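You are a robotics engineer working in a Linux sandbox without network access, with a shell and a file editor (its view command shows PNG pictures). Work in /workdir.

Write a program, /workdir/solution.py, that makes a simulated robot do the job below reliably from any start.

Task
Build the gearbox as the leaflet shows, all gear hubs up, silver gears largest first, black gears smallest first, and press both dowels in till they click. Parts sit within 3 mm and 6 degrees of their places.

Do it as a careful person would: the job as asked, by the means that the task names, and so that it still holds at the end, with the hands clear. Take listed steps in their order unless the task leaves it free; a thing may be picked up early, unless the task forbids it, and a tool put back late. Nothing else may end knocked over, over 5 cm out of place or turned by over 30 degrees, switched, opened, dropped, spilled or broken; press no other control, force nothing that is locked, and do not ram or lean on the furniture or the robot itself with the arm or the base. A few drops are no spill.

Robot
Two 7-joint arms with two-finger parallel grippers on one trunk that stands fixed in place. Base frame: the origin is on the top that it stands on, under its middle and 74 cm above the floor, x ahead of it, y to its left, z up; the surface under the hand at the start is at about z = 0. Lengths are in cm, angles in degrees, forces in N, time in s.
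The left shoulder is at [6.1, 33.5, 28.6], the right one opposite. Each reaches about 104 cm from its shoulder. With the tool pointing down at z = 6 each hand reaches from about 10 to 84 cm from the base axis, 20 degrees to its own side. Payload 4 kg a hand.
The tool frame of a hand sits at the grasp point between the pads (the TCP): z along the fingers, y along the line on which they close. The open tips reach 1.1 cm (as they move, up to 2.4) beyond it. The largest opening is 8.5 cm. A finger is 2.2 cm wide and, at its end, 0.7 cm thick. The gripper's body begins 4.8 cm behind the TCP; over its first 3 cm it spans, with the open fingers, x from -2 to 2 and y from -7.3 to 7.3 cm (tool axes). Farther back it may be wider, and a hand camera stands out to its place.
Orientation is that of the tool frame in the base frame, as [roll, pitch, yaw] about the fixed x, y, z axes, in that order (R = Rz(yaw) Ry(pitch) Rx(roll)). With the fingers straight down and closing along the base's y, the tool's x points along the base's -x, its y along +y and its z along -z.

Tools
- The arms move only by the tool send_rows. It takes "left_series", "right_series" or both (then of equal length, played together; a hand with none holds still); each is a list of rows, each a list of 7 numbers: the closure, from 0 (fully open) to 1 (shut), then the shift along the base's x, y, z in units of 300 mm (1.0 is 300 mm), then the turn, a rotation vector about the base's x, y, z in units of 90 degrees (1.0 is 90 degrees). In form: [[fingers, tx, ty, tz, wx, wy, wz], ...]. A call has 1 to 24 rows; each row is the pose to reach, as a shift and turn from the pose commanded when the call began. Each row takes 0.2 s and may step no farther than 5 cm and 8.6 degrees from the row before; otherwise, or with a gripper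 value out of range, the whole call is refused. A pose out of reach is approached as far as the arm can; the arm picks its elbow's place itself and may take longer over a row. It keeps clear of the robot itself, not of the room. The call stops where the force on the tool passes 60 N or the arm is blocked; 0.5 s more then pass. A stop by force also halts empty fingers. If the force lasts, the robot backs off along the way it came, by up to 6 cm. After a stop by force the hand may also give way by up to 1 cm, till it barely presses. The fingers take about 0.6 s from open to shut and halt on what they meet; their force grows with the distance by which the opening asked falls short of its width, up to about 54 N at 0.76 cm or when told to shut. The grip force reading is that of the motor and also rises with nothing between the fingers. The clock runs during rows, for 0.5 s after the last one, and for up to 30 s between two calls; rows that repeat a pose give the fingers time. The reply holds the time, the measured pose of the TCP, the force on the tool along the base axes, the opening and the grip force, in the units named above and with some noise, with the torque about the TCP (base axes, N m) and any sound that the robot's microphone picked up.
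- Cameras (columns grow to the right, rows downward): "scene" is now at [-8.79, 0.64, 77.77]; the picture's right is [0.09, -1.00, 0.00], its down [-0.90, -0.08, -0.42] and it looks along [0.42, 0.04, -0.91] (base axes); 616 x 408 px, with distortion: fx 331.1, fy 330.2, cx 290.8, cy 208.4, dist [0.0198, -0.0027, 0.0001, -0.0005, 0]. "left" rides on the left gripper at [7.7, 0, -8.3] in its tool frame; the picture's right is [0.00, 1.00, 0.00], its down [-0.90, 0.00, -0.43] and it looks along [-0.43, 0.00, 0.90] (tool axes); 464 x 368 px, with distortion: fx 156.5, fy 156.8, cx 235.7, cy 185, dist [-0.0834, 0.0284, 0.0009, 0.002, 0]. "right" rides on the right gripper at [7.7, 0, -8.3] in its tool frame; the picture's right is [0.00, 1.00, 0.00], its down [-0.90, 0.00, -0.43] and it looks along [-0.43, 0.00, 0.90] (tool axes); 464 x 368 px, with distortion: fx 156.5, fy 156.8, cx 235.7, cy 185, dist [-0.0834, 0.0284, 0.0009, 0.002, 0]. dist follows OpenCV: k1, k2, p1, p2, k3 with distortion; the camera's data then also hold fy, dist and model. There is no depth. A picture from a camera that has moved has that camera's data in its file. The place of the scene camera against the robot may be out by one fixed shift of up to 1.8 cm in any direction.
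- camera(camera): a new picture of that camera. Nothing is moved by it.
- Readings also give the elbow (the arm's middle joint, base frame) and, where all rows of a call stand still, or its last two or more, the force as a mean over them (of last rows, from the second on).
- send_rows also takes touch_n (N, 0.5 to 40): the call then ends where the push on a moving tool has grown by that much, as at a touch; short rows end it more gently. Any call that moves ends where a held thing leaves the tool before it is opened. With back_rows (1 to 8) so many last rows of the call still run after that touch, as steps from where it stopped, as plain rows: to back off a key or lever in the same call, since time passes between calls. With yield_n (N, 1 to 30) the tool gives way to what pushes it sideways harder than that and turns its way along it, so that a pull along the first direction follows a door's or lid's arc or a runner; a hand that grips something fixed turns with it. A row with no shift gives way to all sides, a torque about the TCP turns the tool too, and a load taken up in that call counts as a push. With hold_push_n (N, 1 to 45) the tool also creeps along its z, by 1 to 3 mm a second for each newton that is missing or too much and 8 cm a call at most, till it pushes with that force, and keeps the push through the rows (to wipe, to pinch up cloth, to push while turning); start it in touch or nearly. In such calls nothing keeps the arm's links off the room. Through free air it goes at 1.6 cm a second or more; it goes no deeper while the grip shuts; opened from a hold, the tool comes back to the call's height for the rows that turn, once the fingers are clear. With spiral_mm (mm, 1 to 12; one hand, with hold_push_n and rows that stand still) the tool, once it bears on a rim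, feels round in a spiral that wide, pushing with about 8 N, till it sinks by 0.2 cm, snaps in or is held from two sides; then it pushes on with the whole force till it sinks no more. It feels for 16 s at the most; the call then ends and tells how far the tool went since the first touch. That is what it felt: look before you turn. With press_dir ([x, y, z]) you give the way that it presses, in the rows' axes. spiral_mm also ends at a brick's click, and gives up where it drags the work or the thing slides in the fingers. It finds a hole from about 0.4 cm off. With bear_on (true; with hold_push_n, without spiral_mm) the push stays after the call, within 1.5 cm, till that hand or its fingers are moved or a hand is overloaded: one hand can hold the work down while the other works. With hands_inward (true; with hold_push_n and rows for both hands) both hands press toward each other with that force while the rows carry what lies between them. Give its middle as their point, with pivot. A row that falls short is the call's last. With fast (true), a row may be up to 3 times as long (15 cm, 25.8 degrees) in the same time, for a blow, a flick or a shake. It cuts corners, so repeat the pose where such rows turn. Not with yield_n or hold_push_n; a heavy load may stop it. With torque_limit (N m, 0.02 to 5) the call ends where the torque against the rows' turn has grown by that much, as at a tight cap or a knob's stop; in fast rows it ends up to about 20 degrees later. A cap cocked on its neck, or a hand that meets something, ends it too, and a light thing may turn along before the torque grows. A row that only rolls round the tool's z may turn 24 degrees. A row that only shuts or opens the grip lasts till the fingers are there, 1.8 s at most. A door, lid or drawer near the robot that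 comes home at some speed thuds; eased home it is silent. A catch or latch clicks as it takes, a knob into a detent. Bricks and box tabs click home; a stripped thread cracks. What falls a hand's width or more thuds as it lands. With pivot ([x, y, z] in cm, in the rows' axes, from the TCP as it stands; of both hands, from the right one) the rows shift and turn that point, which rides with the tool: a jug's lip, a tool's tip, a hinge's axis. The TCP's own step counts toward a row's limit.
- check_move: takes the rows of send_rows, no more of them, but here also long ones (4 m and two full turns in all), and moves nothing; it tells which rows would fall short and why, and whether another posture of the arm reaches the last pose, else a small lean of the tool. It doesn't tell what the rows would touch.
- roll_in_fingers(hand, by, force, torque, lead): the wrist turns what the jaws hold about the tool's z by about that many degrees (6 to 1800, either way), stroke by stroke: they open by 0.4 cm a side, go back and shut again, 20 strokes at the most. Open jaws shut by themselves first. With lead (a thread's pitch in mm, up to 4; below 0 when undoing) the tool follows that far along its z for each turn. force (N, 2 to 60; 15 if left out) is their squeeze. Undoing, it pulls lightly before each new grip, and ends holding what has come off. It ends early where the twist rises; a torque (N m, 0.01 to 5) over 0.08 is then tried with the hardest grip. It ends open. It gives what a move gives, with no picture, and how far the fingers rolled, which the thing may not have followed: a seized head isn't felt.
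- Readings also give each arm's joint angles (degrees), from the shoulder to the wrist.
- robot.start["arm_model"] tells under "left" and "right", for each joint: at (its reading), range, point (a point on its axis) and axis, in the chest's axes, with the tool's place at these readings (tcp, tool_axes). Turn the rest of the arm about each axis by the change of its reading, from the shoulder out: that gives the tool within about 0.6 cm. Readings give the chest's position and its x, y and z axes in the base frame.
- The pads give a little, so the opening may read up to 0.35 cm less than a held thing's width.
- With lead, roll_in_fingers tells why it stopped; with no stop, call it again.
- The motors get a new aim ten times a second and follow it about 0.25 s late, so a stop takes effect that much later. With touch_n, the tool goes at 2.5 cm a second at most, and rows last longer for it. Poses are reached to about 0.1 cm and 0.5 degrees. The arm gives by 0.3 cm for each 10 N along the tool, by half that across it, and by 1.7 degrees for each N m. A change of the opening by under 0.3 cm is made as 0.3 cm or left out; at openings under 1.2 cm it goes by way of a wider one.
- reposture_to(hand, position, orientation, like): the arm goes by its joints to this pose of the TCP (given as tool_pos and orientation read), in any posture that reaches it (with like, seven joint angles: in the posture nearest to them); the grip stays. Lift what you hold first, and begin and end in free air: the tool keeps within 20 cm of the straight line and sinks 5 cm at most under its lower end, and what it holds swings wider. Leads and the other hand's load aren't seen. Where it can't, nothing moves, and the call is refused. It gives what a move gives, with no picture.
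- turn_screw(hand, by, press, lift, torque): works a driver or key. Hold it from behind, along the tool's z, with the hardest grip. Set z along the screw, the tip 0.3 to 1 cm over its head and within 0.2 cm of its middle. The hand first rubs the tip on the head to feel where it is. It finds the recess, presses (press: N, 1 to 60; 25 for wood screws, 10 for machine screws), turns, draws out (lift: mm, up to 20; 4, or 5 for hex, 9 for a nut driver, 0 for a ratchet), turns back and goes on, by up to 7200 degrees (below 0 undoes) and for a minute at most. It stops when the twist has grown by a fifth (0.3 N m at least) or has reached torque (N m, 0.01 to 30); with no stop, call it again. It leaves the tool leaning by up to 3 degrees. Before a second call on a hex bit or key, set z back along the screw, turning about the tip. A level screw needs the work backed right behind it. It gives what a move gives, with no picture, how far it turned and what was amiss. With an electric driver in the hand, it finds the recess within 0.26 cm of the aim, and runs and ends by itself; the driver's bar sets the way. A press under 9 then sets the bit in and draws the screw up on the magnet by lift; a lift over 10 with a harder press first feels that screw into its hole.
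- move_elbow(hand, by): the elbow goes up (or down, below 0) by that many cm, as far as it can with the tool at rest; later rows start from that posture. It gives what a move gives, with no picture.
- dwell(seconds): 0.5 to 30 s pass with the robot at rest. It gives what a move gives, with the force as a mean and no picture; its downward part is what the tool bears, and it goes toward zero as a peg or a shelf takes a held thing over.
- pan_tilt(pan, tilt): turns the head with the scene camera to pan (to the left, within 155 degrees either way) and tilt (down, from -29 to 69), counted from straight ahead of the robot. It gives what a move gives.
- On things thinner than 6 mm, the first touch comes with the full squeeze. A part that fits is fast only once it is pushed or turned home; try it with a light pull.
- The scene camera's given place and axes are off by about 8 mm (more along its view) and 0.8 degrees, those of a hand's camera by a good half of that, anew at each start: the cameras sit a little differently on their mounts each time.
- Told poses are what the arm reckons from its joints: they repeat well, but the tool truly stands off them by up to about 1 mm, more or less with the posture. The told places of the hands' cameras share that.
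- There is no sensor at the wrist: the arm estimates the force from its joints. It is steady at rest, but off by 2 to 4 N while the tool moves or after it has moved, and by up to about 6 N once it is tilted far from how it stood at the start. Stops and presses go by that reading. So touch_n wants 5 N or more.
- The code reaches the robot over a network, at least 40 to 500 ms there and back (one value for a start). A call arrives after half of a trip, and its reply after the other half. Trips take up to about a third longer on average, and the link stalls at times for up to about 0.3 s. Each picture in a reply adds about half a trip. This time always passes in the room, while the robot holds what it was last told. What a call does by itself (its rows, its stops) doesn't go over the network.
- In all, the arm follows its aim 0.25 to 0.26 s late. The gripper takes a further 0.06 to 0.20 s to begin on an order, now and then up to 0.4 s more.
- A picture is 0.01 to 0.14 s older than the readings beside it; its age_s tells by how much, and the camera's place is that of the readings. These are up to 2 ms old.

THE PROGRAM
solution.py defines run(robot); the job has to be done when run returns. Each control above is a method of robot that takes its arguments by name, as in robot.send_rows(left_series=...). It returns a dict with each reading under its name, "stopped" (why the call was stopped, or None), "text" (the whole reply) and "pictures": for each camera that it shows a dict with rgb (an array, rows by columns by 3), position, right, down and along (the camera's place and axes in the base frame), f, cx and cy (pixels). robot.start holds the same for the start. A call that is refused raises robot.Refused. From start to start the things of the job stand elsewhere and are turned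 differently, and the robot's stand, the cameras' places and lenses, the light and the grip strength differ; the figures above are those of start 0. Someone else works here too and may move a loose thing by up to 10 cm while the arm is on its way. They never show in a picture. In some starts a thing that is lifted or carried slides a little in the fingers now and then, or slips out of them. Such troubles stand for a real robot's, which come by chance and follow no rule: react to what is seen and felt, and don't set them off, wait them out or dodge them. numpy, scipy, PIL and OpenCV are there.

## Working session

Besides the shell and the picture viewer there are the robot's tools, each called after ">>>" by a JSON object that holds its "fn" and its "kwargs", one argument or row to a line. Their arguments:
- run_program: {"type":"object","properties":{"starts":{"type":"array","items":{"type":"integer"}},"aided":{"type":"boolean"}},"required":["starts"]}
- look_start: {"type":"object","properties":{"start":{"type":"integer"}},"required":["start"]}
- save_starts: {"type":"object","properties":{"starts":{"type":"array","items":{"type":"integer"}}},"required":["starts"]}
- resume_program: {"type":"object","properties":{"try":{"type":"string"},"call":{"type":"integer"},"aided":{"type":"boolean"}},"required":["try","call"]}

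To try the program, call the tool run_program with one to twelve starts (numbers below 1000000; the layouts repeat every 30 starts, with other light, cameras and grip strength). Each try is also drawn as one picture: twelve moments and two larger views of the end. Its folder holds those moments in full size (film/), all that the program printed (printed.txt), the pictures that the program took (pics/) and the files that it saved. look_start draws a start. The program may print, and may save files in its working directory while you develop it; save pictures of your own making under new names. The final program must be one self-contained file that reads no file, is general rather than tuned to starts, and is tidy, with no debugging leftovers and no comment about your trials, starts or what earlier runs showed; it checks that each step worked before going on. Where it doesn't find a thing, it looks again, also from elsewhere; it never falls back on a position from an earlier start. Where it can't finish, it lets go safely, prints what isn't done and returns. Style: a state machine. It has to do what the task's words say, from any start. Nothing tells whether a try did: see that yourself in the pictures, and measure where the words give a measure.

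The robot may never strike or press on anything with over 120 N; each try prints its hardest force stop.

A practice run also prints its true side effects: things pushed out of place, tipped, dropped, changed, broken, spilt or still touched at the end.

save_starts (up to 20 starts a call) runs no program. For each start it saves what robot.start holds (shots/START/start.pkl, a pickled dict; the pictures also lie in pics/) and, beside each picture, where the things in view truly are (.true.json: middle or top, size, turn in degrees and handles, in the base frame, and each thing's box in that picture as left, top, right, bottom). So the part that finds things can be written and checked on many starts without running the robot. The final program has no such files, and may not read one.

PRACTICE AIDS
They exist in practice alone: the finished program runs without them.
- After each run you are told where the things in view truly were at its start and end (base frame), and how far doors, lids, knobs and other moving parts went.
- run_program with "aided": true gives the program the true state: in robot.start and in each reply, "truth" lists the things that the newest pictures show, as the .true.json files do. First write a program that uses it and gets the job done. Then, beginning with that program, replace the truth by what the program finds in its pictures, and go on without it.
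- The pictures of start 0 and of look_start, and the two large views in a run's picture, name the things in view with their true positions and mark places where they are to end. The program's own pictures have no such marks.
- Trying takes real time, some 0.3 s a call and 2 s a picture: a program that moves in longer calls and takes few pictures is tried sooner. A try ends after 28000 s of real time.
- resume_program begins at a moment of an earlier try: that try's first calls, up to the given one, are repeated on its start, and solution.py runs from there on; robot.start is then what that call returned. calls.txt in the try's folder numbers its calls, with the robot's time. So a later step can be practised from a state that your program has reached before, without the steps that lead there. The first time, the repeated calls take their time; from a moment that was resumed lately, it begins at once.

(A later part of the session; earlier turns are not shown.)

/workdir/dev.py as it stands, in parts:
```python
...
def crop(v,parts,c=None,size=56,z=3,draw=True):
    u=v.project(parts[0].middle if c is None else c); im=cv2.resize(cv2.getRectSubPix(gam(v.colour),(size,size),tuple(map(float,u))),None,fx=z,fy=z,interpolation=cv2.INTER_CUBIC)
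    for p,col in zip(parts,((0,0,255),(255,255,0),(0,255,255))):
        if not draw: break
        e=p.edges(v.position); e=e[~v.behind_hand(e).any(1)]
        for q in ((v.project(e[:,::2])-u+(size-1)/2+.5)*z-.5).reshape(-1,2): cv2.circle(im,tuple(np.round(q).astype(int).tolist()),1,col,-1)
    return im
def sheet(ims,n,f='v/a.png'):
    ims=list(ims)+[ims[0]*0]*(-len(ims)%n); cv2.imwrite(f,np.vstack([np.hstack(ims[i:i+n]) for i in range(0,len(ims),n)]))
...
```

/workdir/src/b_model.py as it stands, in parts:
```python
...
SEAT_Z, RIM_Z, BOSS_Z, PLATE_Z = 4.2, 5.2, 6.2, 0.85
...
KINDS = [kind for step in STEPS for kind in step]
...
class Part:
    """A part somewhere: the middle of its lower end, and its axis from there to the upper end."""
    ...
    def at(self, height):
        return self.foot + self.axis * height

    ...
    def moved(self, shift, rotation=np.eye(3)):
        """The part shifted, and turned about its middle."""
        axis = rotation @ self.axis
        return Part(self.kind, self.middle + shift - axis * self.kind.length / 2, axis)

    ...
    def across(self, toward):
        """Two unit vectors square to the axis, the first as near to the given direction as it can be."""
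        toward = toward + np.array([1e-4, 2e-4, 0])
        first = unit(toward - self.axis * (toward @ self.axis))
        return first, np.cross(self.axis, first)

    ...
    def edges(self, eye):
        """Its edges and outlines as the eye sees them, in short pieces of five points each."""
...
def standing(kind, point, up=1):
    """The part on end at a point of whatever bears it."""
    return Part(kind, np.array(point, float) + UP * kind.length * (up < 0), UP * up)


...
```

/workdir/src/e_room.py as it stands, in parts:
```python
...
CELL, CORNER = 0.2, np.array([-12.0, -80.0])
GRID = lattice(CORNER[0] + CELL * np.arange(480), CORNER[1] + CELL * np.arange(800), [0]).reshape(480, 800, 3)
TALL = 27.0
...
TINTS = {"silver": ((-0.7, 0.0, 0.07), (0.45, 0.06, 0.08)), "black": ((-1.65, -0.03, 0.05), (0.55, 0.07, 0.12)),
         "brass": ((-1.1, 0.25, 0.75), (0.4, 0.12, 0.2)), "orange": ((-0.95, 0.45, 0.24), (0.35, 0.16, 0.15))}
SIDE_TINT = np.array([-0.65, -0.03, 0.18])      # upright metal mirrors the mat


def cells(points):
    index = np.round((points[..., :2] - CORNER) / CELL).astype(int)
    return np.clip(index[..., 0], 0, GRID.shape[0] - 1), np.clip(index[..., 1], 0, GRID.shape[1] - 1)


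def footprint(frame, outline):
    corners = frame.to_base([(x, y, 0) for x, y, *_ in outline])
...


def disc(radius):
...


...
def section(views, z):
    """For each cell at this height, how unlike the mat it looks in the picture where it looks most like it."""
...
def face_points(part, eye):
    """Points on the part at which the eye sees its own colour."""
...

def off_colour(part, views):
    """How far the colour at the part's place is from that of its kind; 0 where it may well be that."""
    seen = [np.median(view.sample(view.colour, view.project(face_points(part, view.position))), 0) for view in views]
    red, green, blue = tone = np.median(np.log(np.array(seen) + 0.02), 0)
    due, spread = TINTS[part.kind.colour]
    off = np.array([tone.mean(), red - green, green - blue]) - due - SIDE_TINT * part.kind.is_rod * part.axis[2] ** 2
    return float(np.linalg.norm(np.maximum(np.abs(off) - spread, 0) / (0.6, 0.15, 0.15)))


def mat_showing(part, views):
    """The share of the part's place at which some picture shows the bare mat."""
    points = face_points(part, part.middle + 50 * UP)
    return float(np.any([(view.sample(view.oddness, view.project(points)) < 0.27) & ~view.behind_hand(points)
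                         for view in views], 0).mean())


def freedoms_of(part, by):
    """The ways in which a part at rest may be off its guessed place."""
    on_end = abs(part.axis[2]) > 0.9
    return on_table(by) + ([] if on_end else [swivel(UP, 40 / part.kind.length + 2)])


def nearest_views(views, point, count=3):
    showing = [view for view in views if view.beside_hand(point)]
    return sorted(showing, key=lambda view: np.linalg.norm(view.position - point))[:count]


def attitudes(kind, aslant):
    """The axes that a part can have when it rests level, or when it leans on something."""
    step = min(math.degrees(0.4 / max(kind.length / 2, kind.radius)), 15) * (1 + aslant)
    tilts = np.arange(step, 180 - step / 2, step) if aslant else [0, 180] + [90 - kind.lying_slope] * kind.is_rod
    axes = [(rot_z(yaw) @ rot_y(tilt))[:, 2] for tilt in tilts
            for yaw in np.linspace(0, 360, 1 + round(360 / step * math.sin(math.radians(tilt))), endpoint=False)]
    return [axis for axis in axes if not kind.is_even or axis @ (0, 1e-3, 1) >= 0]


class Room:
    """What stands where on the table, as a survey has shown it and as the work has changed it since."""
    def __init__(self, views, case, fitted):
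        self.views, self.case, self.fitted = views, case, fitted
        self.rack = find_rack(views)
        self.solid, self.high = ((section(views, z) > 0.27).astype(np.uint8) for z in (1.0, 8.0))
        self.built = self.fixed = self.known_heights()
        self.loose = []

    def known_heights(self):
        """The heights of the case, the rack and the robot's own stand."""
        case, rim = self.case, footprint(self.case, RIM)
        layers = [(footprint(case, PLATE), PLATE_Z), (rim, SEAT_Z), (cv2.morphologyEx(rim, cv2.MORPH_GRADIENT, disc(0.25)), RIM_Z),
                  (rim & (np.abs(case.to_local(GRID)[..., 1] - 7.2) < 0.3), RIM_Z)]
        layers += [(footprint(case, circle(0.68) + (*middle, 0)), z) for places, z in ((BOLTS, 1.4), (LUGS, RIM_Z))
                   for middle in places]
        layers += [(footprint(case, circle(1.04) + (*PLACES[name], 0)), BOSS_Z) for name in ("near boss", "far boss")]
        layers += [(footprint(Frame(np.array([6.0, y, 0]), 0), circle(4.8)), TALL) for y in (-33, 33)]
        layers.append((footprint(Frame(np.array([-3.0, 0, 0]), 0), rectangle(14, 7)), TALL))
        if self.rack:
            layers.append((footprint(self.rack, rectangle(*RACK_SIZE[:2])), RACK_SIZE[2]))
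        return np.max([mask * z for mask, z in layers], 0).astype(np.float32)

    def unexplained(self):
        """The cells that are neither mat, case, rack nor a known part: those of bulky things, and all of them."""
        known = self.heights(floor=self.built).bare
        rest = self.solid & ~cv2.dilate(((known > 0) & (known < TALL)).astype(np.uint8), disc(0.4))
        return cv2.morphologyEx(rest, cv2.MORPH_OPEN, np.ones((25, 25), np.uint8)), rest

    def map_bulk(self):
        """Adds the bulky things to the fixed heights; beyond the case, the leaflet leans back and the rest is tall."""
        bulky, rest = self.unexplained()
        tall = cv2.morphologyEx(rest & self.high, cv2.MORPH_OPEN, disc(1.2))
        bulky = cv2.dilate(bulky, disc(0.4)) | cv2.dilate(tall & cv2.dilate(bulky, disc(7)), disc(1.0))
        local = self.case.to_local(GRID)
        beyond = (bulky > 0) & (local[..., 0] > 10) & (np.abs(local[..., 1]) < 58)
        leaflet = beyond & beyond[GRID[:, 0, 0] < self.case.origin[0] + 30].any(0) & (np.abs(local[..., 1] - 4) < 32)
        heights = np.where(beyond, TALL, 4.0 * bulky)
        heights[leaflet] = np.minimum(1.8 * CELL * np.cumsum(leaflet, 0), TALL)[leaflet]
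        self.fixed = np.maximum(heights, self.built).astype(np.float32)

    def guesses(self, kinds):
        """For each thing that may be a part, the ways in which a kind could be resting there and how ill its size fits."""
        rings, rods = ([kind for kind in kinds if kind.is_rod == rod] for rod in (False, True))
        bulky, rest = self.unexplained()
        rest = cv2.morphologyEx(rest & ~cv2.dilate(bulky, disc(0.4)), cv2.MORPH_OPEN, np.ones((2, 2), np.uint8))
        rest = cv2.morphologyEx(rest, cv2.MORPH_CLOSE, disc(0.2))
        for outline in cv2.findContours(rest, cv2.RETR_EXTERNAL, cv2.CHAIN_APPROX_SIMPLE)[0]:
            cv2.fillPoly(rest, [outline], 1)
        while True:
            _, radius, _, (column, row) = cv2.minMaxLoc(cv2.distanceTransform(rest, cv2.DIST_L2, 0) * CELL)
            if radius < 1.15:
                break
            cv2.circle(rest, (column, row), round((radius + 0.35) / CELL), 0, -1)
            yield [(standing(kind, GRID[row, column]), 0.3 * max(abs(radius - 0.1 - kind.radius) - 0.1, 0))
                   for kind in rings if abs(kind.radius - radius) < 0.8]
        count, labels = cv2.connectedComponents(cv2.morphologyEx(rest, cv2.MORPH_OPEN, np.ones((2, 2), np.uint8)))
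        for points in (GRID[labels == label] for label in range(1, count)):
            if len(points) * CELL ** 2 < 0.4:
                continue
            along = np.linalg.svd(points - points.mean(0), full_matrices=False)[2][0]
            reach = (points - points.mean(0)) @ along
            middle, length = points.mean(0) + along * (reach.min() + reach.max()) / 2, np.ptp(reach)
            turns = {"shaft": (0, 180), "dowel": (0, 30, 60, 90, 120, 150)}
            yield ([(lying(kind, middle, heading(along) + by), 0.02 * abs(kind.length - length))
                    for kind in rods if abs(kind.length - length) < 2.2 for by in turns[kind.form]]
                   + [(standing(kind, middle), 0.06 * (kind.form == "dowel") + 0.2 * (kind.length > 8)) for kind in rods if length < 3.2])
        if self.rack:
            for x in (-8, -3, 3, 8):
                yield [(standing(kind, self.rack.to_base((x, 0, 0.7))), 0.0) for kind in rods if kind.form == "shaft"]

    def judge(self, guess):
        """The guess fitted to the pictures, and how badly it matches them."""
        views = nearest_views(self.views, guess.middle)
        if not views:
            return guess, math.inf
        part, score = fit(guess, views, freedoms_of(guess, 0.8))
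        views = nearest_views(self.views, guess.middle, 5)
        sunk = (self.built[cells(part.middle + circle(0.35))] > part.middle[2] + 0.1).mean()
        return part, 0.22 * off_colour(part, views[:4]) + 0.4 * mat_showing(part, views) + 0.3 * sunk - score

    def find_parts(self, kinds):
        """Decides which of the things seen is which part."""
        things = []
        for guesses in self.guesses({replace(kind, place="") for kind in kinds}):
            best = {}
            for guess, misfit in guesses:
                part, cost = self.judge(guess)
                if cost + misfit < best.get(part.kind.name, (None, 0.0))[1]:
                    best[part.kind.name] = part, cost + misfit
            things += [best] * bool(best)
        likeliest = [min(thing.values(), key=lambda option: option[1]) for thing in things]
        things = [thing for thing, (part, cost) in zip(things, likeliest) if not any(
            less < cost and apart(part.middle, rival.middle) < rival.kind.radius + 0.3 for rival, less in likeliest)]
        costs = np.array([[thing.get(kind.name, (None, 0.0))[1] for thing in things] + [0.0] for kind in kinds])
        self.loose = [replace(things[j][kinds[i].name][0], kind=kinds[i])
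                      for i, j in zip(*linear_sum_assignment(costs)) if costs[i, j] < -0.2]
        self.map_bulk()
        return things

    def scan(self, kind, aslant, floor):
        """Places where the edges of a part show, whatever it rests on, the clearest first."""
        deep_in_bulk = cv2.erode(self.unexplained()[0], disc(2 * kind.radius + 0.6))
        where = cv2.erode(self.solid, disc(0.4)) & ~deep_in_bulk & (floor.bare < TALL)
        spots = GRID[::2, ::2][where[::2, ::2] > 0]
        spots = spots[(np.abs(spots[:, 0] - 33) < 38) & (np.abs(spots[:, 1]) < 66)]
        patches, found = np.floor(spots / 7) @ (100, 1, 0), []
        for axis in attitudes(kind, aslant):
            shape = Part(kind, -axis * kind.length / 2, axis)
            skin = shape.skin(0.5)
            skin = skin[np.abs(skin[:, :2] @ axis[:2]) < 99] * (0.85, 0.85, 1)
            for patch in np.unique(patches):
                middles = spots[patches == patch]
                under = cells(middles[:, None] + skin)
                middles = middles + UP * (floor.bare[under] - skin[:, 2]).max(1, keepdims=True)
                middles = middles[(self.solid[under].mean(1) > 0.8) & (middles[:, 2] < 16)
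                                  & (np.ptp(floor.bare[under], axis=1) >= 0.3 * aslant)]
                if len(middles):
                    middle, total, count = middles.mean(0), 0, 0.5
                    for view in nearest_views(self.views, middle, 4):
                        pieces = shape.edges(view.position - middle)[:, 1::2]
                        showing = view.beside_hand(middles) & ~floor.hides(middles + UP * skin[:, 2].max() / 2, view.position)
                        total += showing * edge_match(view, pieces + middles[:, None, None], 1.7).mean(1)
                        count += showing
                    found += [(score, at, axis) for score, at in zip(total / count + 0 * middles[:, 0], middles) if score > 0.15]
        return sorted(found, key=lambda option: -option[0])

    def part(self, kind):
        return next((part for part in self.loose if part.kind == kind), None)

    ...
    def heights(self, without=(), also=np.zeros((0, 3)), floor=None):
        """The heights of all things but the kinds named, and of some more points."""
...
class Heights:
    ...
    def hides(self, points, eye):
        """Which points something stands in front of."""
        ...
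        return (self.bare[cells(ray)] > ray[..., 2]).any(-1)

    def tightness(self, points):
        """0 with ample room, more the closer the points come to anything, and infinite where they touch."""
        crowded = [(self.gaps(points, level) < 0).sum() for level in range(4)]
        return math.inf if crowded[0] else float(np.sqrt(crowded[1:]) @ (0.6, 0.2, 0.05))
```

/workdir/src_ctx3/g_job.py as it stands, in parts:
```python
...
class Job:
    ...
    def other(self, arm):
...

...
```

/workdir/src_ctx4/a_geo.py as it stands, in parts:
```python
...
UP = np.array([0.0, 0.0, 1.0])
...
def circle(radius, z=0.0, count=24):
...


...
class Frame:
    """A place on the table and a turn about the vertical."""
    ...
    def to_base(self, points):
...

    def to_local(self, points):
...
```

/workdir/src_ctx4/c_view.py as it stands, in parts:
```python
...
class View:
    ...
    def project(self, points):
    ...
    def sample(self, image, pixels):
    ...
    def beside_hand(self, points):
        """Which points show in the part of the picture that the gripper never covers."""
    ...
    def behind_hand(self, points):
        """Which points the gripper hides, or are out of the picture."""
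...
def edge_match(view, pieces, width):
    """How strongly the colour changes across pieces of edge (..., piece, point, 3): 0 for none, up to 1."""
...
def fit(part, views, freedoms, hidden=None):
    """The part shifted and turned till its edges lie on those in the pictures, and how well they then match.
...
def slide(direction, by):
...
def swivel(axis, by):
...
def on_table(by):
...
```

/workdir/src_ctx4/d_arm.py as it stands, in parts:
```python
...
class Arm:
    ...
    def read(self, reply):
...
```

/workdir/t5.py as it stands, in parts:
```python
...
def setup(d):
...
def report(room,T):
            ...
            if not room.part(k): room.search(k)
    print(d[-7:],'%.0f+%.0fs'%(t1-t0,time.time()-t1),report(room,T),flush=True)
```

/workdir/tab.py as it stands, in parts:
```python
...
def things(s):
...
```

```bash
cd /workdir; python - <<'E'
s=open('src/e_room.py').read()
a=s.index('def off_colour(part, views):'); b=s.index('def attitudes(')
s=s[:a]+'''def off_colour(part, views):
    """How far the colour at the part's place is from that of its kind; 0 where it may well be that."""
    seen = [np.median(view.sample(view.colour, view.project(face_points(part, view.position))), 0) for view in views]
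    red, green, blue = tone = np.median(np.log(np.array(seen) + 0.02), 0)
    due, spread = TINTS[part.kind.colour]
    off = np.array([tone.mean(), red - green, green - blue]) - due - SIDE_TINT * part.kind.is_rod * part.axis[2] ** 2
    return float(np.linalg.norm(np.maximum(np.abs(off) - spread, 0) / (0.6, 0.15, 0.15)))


def mat_showing(part, views):
    """The share of the part's place at which some picture shows the bare mat."""
    points = face_points(part, part.middle + 50 * UP)
    return float(np.any([(view.sample(view.oddness, view.project(points)) < 0.27) & ~view.behind_hand(points)
                         for view in views], 0).mean())


def freedoms_of(part, by, propped=False):
    """The ways in which a part at rest may be off its guessed place; one that is propped up may also be aslant."""
    on_end, angle = abs(part.axis[2]) > 0.97, 40 / part.kind.length + 2
    if propped:
        return on_table(by / 2) + [slide(UP, 0.4)] + [swivel(axis, min(angle, 15)) for axis in part.across(UP)]
    return on_table(by) + ([] if on_end else [swivel(UP, angle)])


def nearest_views(views, part, floor, count):
    """The nearest of the pictures that show all of a part, and of those first the ones with nothing in front of it."""
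    points = np.array([part.at(share * part.kind.length) for share in (0.1, 0.5, 0.9)])
    showing = [view for view in views if view.beside_hand(points).all()]
    return sorted(showing, key=lambda view: np.linalg.norm(view.position - part.middle)
                  + 15 * floor.hides(points, view.position).sum())[:count]


'''+s[b:]
a=s.index('    def judge(self, guess):'); b=s.index('    def find_parts(')
s=s[:a]+'''    def judge(self, guess, floor, by=0.8):
        """The guess fitted to the pictures, and how badly it matches them."""
        views = nearest_views(self.views, guess, floor, 5)
        if not views:
            return guess, math.inf
        part, score = fit(guess, views[:3], freedoms_of(guess, by), floor.hides)
        if floor.props(part):
            part, score = fit(part, views[:4], freedoms_of(part, by, propped=True), floor.hides)
        skin = part.skin(0.4)
        sunk = (floor.bare[cells(skin)] > skin[:, 2] + 0.4).mean() * (part.foot[2] != 0.7)
        return part, 0.22 * off_colour(part, views[:3]) + 0.4 * mat_showing(part, views) + 0.5 * sunk - score

'''+s[b:]
s=s.replace('''        things = []
        for guesses in''','''        things, floor = [], self.heights(floor=self.built)
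        for guesses in''').replace("part, cost = self.judge(guess)","part, cost = self.judge(guess, floor)")
a=s.index('    def scan(self'); b=s.index('    def part(self, kind):')
s=s[:a]+'''    def hiding_places(self, kind, floor, in_case):
        """Spots where a part may be that does not show as a thing by itself."""
        bulky, rest = self.unexplained()
        odd = cv2.morphologyEx(rest & ~cv2.dilate(bulky, disc(0.2)), cv2.MORPH_OPEN, np.ones((3, 3), np.uint8))
        raised = (floor.bare > 0) & (floor.bare < (16 if in_case else 3))
        where = (cv2.dilate(odd, disc(max(kind.length / 4, kind.radius))) | raised) & cv2.erode(self.solid, disc(0.4))
        spots = GRID[::2, ::2][where[::2, ::2] > 0]
        return spots[(np.abs(spots[:, 0] - 30) < 36) & (np.abs(spots[:, 1]) < 64)]

    def scan(self, kind, aslant, floor, spots):
        """The part laid in every way on whatever is at the spots, those first whose edges show best."""
        patches, found = np.floor(spots / 7) @ (100, 1, 0), []
        for patch in np.unique(patches):
            here = spots[patches == patch]
            views = [view for view in self.views if view.beside_hand(here.mean(0) + UP * 2)]
            views = sorted(views, key=lambda view: np.linalg.norm(view.position - here.mean(0)))[:8]
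            for axis in attitudes(kind, aslant):
                shape = Part(kind, -axis * kind.length / 2, axis)
                skin = shape.skin(0.6) * (0.8, 0.8, 1)
                under = cells(here[:, None] + skin)
                middles = here + UP * (floor.bare[under] - skin[:, 2]).max(1, keepdims=True)
                middles = middles[(self.solid[under].mean(1) > 0.85) & (middles[:, 2] < 16)
                                  & (np.ptp(floor.bare[under], axis=1) >= 0.3 * aslant)]
                total, count = np.zeros((2, len(middles)))
                for view in views:
                    showing = (count < 3) & view.beside_hand(middles) & ~floor.hides(middles, view.position)
                    if showing.any():
                        pieces = shape.edges(view.position - middles.mean(0))[:, 1::2]
                        total[showing] += np.sqrt(edge_match(view, pieces + middles[showing, None, None], 1.7)).mean(1)
                        count += showing
                found += [(score, shape.moved(at)) for score, at in zip(total / (count + 0.3), middles) if score > 0.3]
        return [part for _, part in sorted(found, key=lambda option: -option[0])]

'''+s[b:]
s=s.replace('''    def tightness(self, points):''','''    def props(self, part):
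        """Whether a part rests on something uneven."""
        return np.ptp(self.bare[cells(part.middle + (part.skin(0.4) - part.middle) * 0.8)]) > 0.3

    def tightness(self, points):''')
open('src/e_room.py','w').write(s)
E
cat > m2.py <<'E'
from t5 import *
for d in sys.argv[1:]:
    V,case,T=setup(d); t0=time.time(); room=Room(V,case,[]); room.find_parts(KINDS); print(d[-8:],'%.0fs'%(time.time()-t0),report(room,T),flush=True)
    for k in KINDS:
        if not room.part(k):
            t0=time.time(); fl=room.heights(floor=room.built); sp=room.hiding_places(k,fl,False); F=room.scan(k,False,fl,sp); P=[]
            for p in F:
                if all(np.linalg.norm(p.middle-q.middle)>1 for q in P): P.append(p)
                if len(P)>40: break
            tr=[t['centre'] for t in T if t['name']==k.name]; t1=time.time()
            J=sorted([(c,i,p) for i,(p,c) in enumerate(room.judge(p,fl,.6) for p in P)],key=lambda x:x[0])
            print('   ',k.name,'%.0f+%.0fs'%(t1-t0,time.time()-t1),len(sp),len(F))
            for n,(c,i,p) in enumerate(J):
                e=min(np.linalg.norm(p.middle-x) for x in tr)
                if n<3 or e<.6: print('       ',n,'scan',i,'%.2f'%c,p.middle,p.axis,'TRUE %.2f'%e if e<.6 else '',flush=True)
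E
python m2.py runs/027_start{96,113,118} runs/025_start{75,78} > m2a.txt 2>&1 & python m2.py runs/027_start{119,115} runs/021_start{67,68} runs/025_start86 > m2b.txt 2>&1; wait; cat m2a.txt m2b.txt
```

```text
_start96 34s ['MISS silver layshaft [44.5, -29.0, 6.0]', 'MISS hollow dowel [28.9, -11.9, 1.7]']
    silver layshaft 28+57s 2748 39354
        0 scan 11 -0.34 [28.03  0.94  5.74] [-0.03 -0.99 -0.15] 
        1 scan 37 -0.32 [28.53  7.26  6.14] [ 0.15  0.98 -0.09] 
        2 scan 15 -0.24 [ 44.5  -28.87   7.85] [0. 0. 1.] 
    hollow dowel 4+33s 2332 23894
        0 scan 3 -0.48 [44.58 32.61  1.53] [ 0.91 -0.31 -0.27] 
        1 scan 10 -0.45 [29.7  27.26  1.52] [ 0.57  0.73 -0.37] 
        2 scan 17 -0.44 [ 53.1  -22.78   1.54] [0.89 0.46 0.  ] 
        18 scan 23 -0.27 [ 28.84 -11.64   2.16] [0.8  0.5  0.32] TRUE 0.54
start113 25s ['MISS hollow dowel [29.8, -6.2, 1.4]']
    hollow dowel 4+28s 2319 23224
        0 scan 11 -0.46 [29.81 -6.12  1.39] [0.99 0.11 0.  ] TRUE 0.08
        1 scan 24 -0.45 [18.13 55.44  1.29] [-0.17  0.81 -0.57] 
        2 scan 15 -0.45 [18.83 54.68  1.3 ] [-0.81  0.26  0.52] 
        7 scan 34 -0.31 [ 14.24 -26.57   0.96] [-0.75  0.65  0.08] TRUE 0.36
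start118 34s ['MISS hollow dowel [33.0, -22.2, 1.4]', 'FALSE hollow dowel [ 57.76 -55.98   0.6 ]']
_start75 26s ['MISS hollow dowel [24.0, -28.0, 1.6]']
    hollow dowel 4+25s 2366 24811
        0 scan 5 -0.48 [22.58 30.53  1.5 ] [ 0.44  0.78 -0.45] 
        1 scan 6 -0.43 [22.59 29.54  1.22] [-0.58  0.6   0.55] 
        2 scan 3 -0.42 [28.44  9.84  2.31] [-0.66  0.75 -0.04] 
_start78 24s ['MISS black mainshaft [40.8, -10.0, 6.7]']
    black mainshaft 39+46s 3077 58768
        0 scan 29 -0.30 [ 47.24 -11.98   3.11] [ 0.51  0.84 -0.19] 
        1 scan 39 -0.29 [ 47.04 -12.96   3.64] [-0.47 -0.88 -0.09] 
        2 scan 12 -0.27 [ 47.82 -11.51   1.1 ] [ 0.24  0.97 -0.09] 
start119 33s ['MISS hollow dowel [34.8, -11.9, 1.4]']
    hollow dowel 4+24s 2320 23085
        0 scan 29 -0.42 [ 34.87 -11.62   1.39] [0.97 0.22 0.  ] TRUE 0.28
        1 scan 22 -0.40 [21.55 12.26  1.19] [ 0.87  0.41 -0.28] 
        2 scan 2 -0.38 [43.46 33.31  1.82] [-0.56  0.7   0.43] 
start115 31s ['MISS hollow dowel [12.6, -20.5, 1.6]', 'FALSE hollow dowel [ 0.17 33.55  1.84]']
_start67 28s ['MISS short kick spindle [28.5, -21.0, 4.6]']
    short kick spindle 28+60s 2567 70979
        0 scan 0 -0.44 [ 28.51 -20.98   4.42] [-0.    0.01  1.  ] TRUE 0.18
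        1 scan 12 -0.20 [ 41.46 -10.07   2.39] [-0.76 -0.63 -0.15] 
        2 scan 37 -0.06 [ 28.37 -21.81   4.98] [-0.07 -0.96 -0.25] 
_start68 40s ['MISS short kick spindle [44.5, -6.9, 0.9]', 'MISS hollow dowel [45.4, -33.9, 0.6]', 'FALSE hollow dowel [ 56.41 -54.8    0.6 ]']
    short kick spindle 26+22s 2607 64830
        0 scan 0 -0.40 [44.68 -6.88  0.86] [ 0.58 -0.81 -0.09] TRUE 0.18
        1 scan 15 -0.35 [44.81 -6.91  0.86] [-0.54  0.84 -0.09] TRUE 0.32
        2 scan 27 -0.35 [44.77 -6.82  0.86] [-0.54  0.84 -0.09] TRUE 0.28
_start86 18s ['MISS short kick spindle [37.8, -9.8, 4.6]']
    short kick spindle 27+33s 2653 65277
        0 scan 1 -0.43 [37.81 -9.63  4.6 ] [0. 0. 1.] TRUE 0.17
        1 scan 32 -0.23 [37.93 -7.25  5.94] [ 0.01  0.93 -0.38] 
        2 scan 10 0.02 [ 38.13 -10.69   0.76] [-0.    0.98 -0.18] 
```

```bash
cd /workdir; cat > m3.py <<'E'
from t5 import *
ims=[]
for d,c,kn,ax in (('027_start96',(28.9,-11.9,1.7),14,(.94,0,.34)),('027_start96',(28.9,-11.9,1.7),14,(-.94,0,.34)),('027_start119',(34.8,-11.9,1.4),14,(.97,.22,0)),('021_start68',(45.4,-33.9,.6),14,(1,0,0)),('025_start78',(40.8,-10,6.65),2,(0,0,1)),('027_start96',(44.5,-28.9,5.95),1,(0,0,1))):
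    V,case,T=setup('runs/'+d); room=Room(V,case,[]); fl=room.heights(); k=KINDS[kn]; ax=np.array(ax,float); p=Part(k,np.array(c)-ax*k.length/2,ax)
    W=nearest_views(V,p,fl,5); q,cost=room.judge(p,fl); print(d,'%.2f'%cost,q.middle,q.axis,'col %.2f mat %.2f'%(off_colour(q,W[:3]),mat_showing(q,W)),fl.props(p),[round(float(np.linalg.norm(v.position-c))) for v in W],[round(fit(q,[v],on_table(.05),fl.hides)[1],2) for v in W])
    z=4 if kn>3 else 2
    ims+=[crop(v,[q],np.array(c),160//z,z) for v in W]+[crop(v,[],np.array(c),160//z,z) for v in W[:3]]
sheet(ims,8)
E
python m3.py
```

```text
027_start96 -0.48 [ 28.87 -11.88   1.77] [ 0.99  0.14 -0.09] col 0.00 mat 0.00 True [30, 31, 33, 33, 34] [0.5, 0.49, 0.43, 0.55, 0.37]
027_start96 -0.29 [ 28.35 -11.84   1.3 ] [-0.97 -0.15 -0.2 ] col 0.00 mat 0.00 True [30, 31, 33, 33, 34] [0.34, 0.52, 0.42, 0.3, 0.16]
027_start119 -0.47 [ 34.83 -11.84   1.4 ] [0.99 0.11 0.  ] col 0.00 mat 0.00 False [21, 30, 30, 31, 31] [0.0, 0.47, 0.47, 0.47, 0.5]
021_start68 0.12 [ 44.56 -33.44   0.6 ] [ 0.95 -0.33  0.  ] col 1.02 mat 0.50 False [30, 37, 39, 39, 51] [0.47, 0.23, 0.26, 0.21, 0.12]
025_start78 -0.14 [40.8  -9.92  6.65] [0. 0. 1.] col 0.58 mat 0.00 False [26, 26, 27, 27, 27] [0.28, 0.39, 0.3, 0.31, 0.29]
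027_start96 -0.17 [ 44.5  -28.93   5.95] [0. 0. 1.] col 0.71 mat 0.00 False [26, 27, 31, 38, 45] [0.48, 0.32, 0.35, 0.32, 0.31]
```

View /workdir/v/a.png

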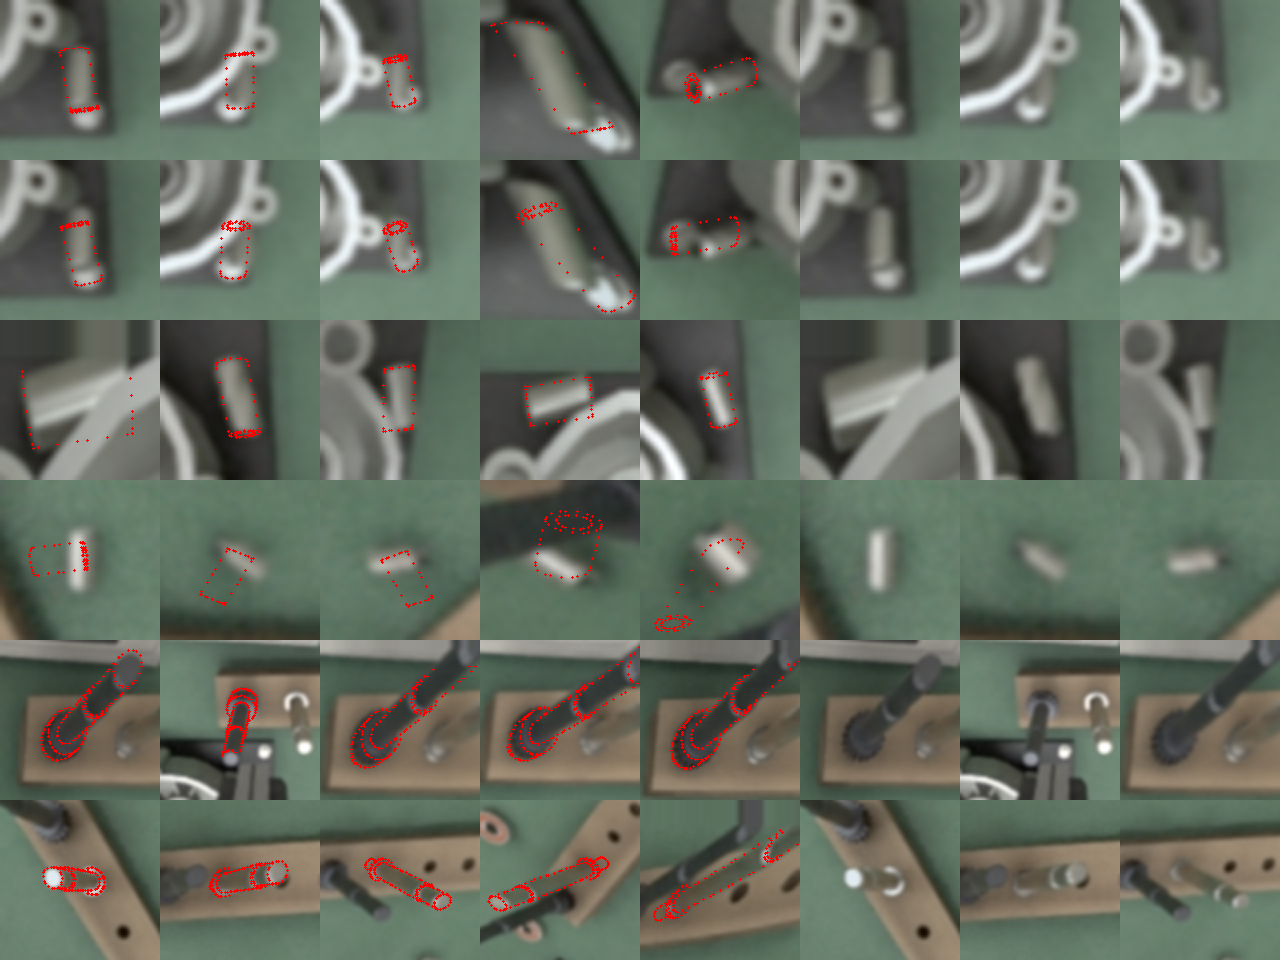

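```bash
cd /workdir; cat > m4.py <<'E'
from t5 import *
R={0:[],1:[],2:[]}
for d in sorted(glob.glob('runs/02[1567]_start*')):
    V,case,T=setup(d)
    class F: hides=staticmethod(lambda p,e: np.zeros(len(p),bool))
    for kn in R:
        k=KINDS[kn]; t=[t for t in T if t['name']==k.name][0]
        if t['tilt']>5: continue
        p=standing(k,np.array(t['centre'])-UP*k.length/2); W=nearest_views(V,p,F,3); p=fit(p,W,on_table(.3))[0]
        seen=[np.median(v.sample(v.colour,v.project(face_points(p,v.position))),0) for v in W]; r,g,b=tone=np.median(np.log(np.array(seen)+.02),0)
        R[kn].append((tone.mean(),r-g,g-b))
for kn in R: a=np.array(R[kn]); print(KINDS[kn].colour,len(a),a.min(0),np.median(a,0),a.max(0),TINTS[KINDS[kn].colour])
E
python m4.py
```

```text
brass 24 [-2.02  0.04  0.84] [-1.82  0.2   1.03] [-1.71  0.31  1.24] ((-1.1, 0.25, 0.75), (0.4, 0.12, 0.2))
silver 26 [-1.49 -0.01  0.18] [-1.46  0.04  0.27] [-1.4   0.14  0.31] ((-0.7, 0.0, 0.07), (0.45, 0.06, 0.08))
black 26 [-2.23 -0.15  0.02] [-2.1  -0.09  0.1 ] [-1.95 -0.01  0.19] ((-1.65, -0.03, 0.05), (0.55, 0.07, 0.12))
```

```bash
cd /workdir; python - <<'E'
s=open('src/e_room.py').read()
s=s.replace('''SIDE_TINT = np.array([-0.65, -0.03, 0.18])      # upright metal mirrors the mat
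''','''# The side of an upright rod mirrors the table, which shifts its tint by so much.
MIRRORING = {"silver": (-0.7, 0.05, 0.19), "black": (-0.45, -0.05, 0.05), "brass": (-0.75, -0.05, 0.28)}
''')
s=s.replace('''    off = np.array([tone.mean(), red - green, green - blue]) - due - SIDE_TINT * part.kind.is_rod * part.axis[2] ** 2
''','''    off = np.array([tone.mean(), red - green, green - blue]) - due
    if part.kind.is_rod:
        off -= np.array(MIRRORING[part.kind.colour]) * part.axis[2] ** 2
''')
a=s.index('    def unexplained(self):'); b=s.index('    def guesses(self, kinds):')
s=s[:a]+'''    def unexplained(self):
        """The cells that are neither mat, case, rack nor a known part: bulky things, tall ones near them, and the rest."""
        known = self.heights(floor=self.built).bare
        rest = self.solid & ~cv2.dilate(((known > 0) & (known < TALL)).astype(np.uint8), disc(0.4))
        bulky = cv2.morphologyEx(rest, cv2.MORPH_OPEN, np.ones((25, 25), np.uint8))
        tall = cv2.morphologyEx(rest & self.high, cv2.MORPH_OPEN, disc(1.2)) & cv2.dilate(bulky, disc(7))
        bulky, tall = cv2.dilate(bulky, disc(0.4)), cv2.dilate(tall, disc(1.0))
        return bulky, tall, cv2.morphologyEx(rest & ~bulky & ~tall, cv2.MORPH_OPEN, np.ones((2, 2), np.uint8))

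    def map_bulk(self):
        """Adds the bulky things to the fixed heights; beyond the case, the leaflet leans back and the rest is tall."""
        bulky, local = np.any(self.unexplained()[:2], 0), self.case.to_local(GRID)
        beyond = bulky & (local[..., 0] > 10) & (np.abs(local[..., 1]) < 58)
        leaflet = beyond & beyond[GRID[:, 0, 0] < self.case.origin[0] + 30].any(0) & (np.abs(local[..., 1] - 4) < 32)
        heights = np.where(beyond, TALL, 4.0 * bulky)
        heights[leaflet] = np.minimum(1.8 * CELL * np.cumsum(leaflet, 0), TALL)[leaflet]
        self.fixed = np.maximum(heights, self.built).astype(np.float32)

'''+s[b:]
s=s.replace('''        bulky, rest = self.unexplained()
        rest = cv2.morphologyEx(rest & ~cv2.dilate(bulky, disc(0.4)), cv2.MORPH_OPEN, np.ones((2, 2), np.uint8))
        rest = cv2.morphologyEx(rest, cv2.MORPH_CLOSE, disc(0.2))
''','''        rest = cv2.morphologyEx(self.unexplained()[2], cv2.MORPH_CLOSE, disc(0.2))
''')
s=s.replace('''        self.solid, self.high = ((section(views, z) > 0.27).astype(np.uint8) for z in (1.0, 8.0))
''','''        low, middle, self.high = ((section(views, z) > 0.27).astype(np.uint8) for z in (1.0, 1.7, 8.0))
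        self.solid = low | middle
''')
s=s.replace('''        return np.max([mask * z for mask, z in layers], 0).astype(np.float32)
''','''        heights = np.max([mask * z for mask, z in layers], 0).astype(np.float32)
        for hole in self.holes():
            heights[footprint(Frame(hole, 0), circle(0.9)) > 0] = hole[2]
        return heights

    def holes(self):
        """The bottoms of the rack's holes."""
        return [self.rack.to_base((x, 0, 0.7)) for x in (-8, -3, 3, 8) if self.rack]
''')
s=s.replace('''        if self.rack:
            for x in (-8, -3, 3, 8):
                yield [(standing(kind, self.rack.to_base((x, 0, 0.7))), 0.0) for kind in rods if kind.form == "shaft"]
''','''        for hole in self.holes():
            yield [(standing(kind, hole), 0.0) for kind in rods if kind.form == "shaft"]
''')
a=s.index('    def judge(self, guess'); b=s.index('    def find_parts(')
s=s[:a]+'''    def judge(self, guess, floor, propped=False):
        """The guess fitted to the pictures, and how badly it matches them."""
        views = nearest_views(self.views, guess, floor, 5)
        if not views:
            return guess, math.inf
        part, score = fit(guess, views[:3], freedoms_of(guess, 0.8, propped), floor.hides)
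        if propped:
            part, score = fit(part, views[:4], freedoms_of(part, 0.8, propped), floor.hides)
        return part, 0.22 * off_colour(part, views[:3]) + 0.4 * mat_showing(part, views) + 0.6 * floor.sunk(part) - score

'''+s[b:]
a=s.index('    def hiding_places(self'); b=s.index('    def part(self, kind):')
s=s[:a]+'''    def doubts(self, kind, floor, dropped):
        """For each cell, how unlikely it is to hide a part that does not show as a thing by itself."""
        bulky, tall, rest = self.unexplained()
        odd = cv2.dilate(cv2.morphologyEx(rest, cv2.MORPH_OPEN, np.ones((3, 3), np.uint8)), disc(max(kind.length / 4, kind.radius)))
        places = [(odd, 0.0), (self.built == np.float32(PLATE_Z), 0.0), (tall & ~bulky, 0.1), ((floor.bare > 0) & (floor.bare < 3), 0.15),
                  (dropped & (floor.bare > 3) & (floor.bare < TALL), 0.03)]
        doubts = np.min([np.where(mask, doubt, math.inf) for mask, doubt in places], 0)
        doubts[(cv2.erode(self.solid, disc(0.2)) == 0) | (np.abs(GRID[..., :2] - (30, 0)) > (36, 64)).any(-1)] = math.inf
        return doubts

    def scan(self, kind, aslant, floor, doubts):
        """The part laid in every way on whatever is at the likely cells, with how ill its edges match there."""
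        spots = GRID[::2, ::2][doubts[::2, ::2] < math.inf]
        patches = np.floor(spots / 7) @ (100, 1, 0)
        for here in (spots[patches == patch] for patch in np.unique(patches)):
            views = [view for view in self.views if view.beside_hand(here.mean(0) + UP * 2)]
            views = sorted(views, key=lambda view: np.linalg.norm(view.position - here.mean(0)))[:8]
            for axis in attitudes(kind, aslant):
                shape = Part(kind, -axis * kind.length / 2, axis)
                skin = shape.skin(0.6) * (0.8, 0.8, 1)
                under = cells(here[:, None] + skin)
                middles = here + UP * (floor.bare[under] - skin[:, 2]).max(1, keepdims=True)
                middles = middles[(self.solid[under].mean(1) > 0.75) & (middles[:, 2] < 16)
                                  & (np.ptp(floor.bare[under], axis=1) >= 0.3 * aslant)]
                total, count = np.zeros((2, len(middles)))
                for view in views:
                    showing = (count < 3) & view.beside_hand(middles) & ~floor.hides(middles, view.position)
                    if showing.any():
                        pieces = shape.edges(view.position - middles.mean(0))[:, 1::2]
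                        total[showing] += np.sqrt(edge_match(view, pieces + middles[showing, None, None], 1.7)).mean(1)
                        count += showing
                costs = doubts[cells(middles)] - total / (count + 0.3)
                yield from ((costs[i], shape.moved(middles[i])) for i in np.argsort(costs)[:8])

    def search(self, kind, dropped=False):
        """Looks for a part that rests on or against something else; True where it is found."""
        floor = self.heights(floor=self.built)
        doubts = self.doubts(kind, floor, dropped)
        for aslant in (False, True):
            guesses = []
            for _, guess in sorted(self.scan(kind, aslant, floor, doubts), key=lambda option: option[0]):
                if len(guesses) < 25 and all(np.linalg.norm(guess.middle - other.middle) > 0.7 for other in guesses):
                    guesses.append(guess)
            judged = [self.judge(guess, floor, aslant or floor.props(guess)) for guess in guesses]
            judged = [(cost + doubts[cells(guess.middle)], part) for guess, (part, cost) in zip(guesses, judged)]
            self.debug = sorted(judged, key=lambda option: option[0])
            cost, part = min(judged, key=lambda option: option[0], default=(0, None))
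            if cost < -0.3:
                self.loose.append(part)
                self.map_bulk()
                return True
        return False

'''+s[b:]
s=s.replace('''        """Whether a part rests on something uneven."""
        return np.ptp(self.bare[cells(part.middle + (part.skin(0.4) - part.middle) * 0.8)]) > 0.3
''','''        """Whether what a part rests on is uneven."""
        skin = part.skin(0.4)
        return np.ptp(self.bare[cells(skin[skin[:, 2] < skin[:, 2].min() + 0.2])]) > 0.3

    def sunk(self, part):
        """The share of a part that would be inside other things."""
        skin = part.skin(0.4)
        return float((self.bare[cells(skin)] > skin[:, 2] + 0.3).mean())
''')
open('src/e_room.py','w').write(s)
E
cat > m2.py <<'E'
from t5 import *
for d in sys.argv[1:]:
    V,case,T=setup(d); t0=time.time(); room=Room(V,case,[]); room.find_parts(KINDS); print(d[-8:],'%.0fs'%(time.time()-t0),report(room,T),flush=True)
    for k in KINDS:
        if not room.part(k):
            t0=time.time(); ok=room.search(k); tr=[t['centre'] for t in T if t['name']==k.name]; out=[]; nf=0
            for n,(c,p) in enumerate(room.debug):
                e=min(np.linalg.norm(p.middle-x) for x in tr)
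                if e>.6: nf+=1
                if n<1 or (e>.6 and nf==1) or (e<.6 and n==nf): out.append('%.2f %s %s %s'%(c,p.middle,p.axis,'TRUE %.2f'%e if e<.6 else ''))
            print('   ',k.name,ok,'%.0fs'%(time.time()-t0),' | '.join(out),flush=True)
E
python m2.py runs/027_start{96,113,118} runs/025_start{75,78} runs/021_start70 > m2a.txt 2>&1 & python m2.py runs/027_start{119,115} runs/021_start{67,68} runs/025_start86 > m2b.txt 2>&1; wait; cat m2a.txt m2b.txt
```

```text
_start96 15s ['MISS hollow dowel [28.9, -11.9, 1.7]']
    hollow dowel True 25s -0.38 [ 28.29 -11.68   1.17] [ 0.79  0.42 -0.44] 
start113 17s ['MISS hollow dowel [29.8, -6.2, 1.4]']
    hollow dowel True 23s -0.47 [29.81 -6.16  1.39] [0.99 0.13 0.  ] TRUE 0.04 | -0.33 [30.22 -7.05  1.36] [-0.1   0.99 -0.01] 
start118 17s ['MISS largest silver gear [58.9, 19.4, 0.8]', 'MISS hollow dowel [33.0, -22.2, 1.4]', 'FALSE hollow dowel [57.56 20.33  0.6 ]']
    largest silver gear True 89s -0.34 [58.94 19.48  0.62] [-0.02 -0.05  1.  ] TRUE 0.20 | -0.30 [58.51 19.33  2.6 ] [ 0.02  0.41 -0.91] 
_start75 13s ['MISS hollow dowel [24.0, -28.0, 1.6]']
    hollow dowel True 24s -0.42 [28.26 10.46  1.17] [ 0.88 -0.33 -0.35] 
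_start78 13s []
_start70 13s ['MISS kick ratchet [1.1, -25.6, 0.5]']
    kick ratchet True 36s -0.36 [47.88 -7.62  2.13] [ 0.66 -0.01  0.75]  | -0.36 [  0.96 -25.6    0.5 ] [0. 0. 1.] TRUE 0.14
start119 17s ['MISS hollow dowel [34.8, -11.9, 1.4]']
    hollow dowel True 30s -0.47 [ 34.88 -11.85   1.39] [0.95 0.32 0.  ] TRUE 0.10 | -0.22 [30.24 13.33  4.27] [ 0.66  0.15 -0.74] 
start115 16s ['MISS hollow dowel [12.6, -20.5, 1.6]']
    hollow dowel False 66s -0.22 [27.62 -3.03  4.61] [0.02 0.28 0.96] 
_start67 12s ['MISS short kick spindle [28.5, -21.0, 4.6]']
    short kick spindle True 76s -0.42 [ 28.5  -20.94   4.6 ] [0. 0. 1.] TRUE 0.06 | -0.08 [ 28.34 -22.82   4.4 ] [0.03 0.42 0.91] 
_start68 19s ['MISS short kick spindle [44.5, -6.9, 0.9]']
    short kick spindle True 42s -0.40 [44.68 -6.88  0.86] [ 0.58 -0.81 -0.09] TRUE 0.19 | -0.34 [46.06 -8.77  0.86] [ 0.6  -0.8  -0.09] 
_start86 12s ['MISS short kick spindle [37.8, -9.8, 4.6]']
    short kick spindle True 53s -0.43 [37.81 -9.63  4.6 ] [0. 0. 1.] TRUE 0.17 | -0.22 [37.87 -7.03  6.23] [ 0.01  0.93 -0.37] 
```

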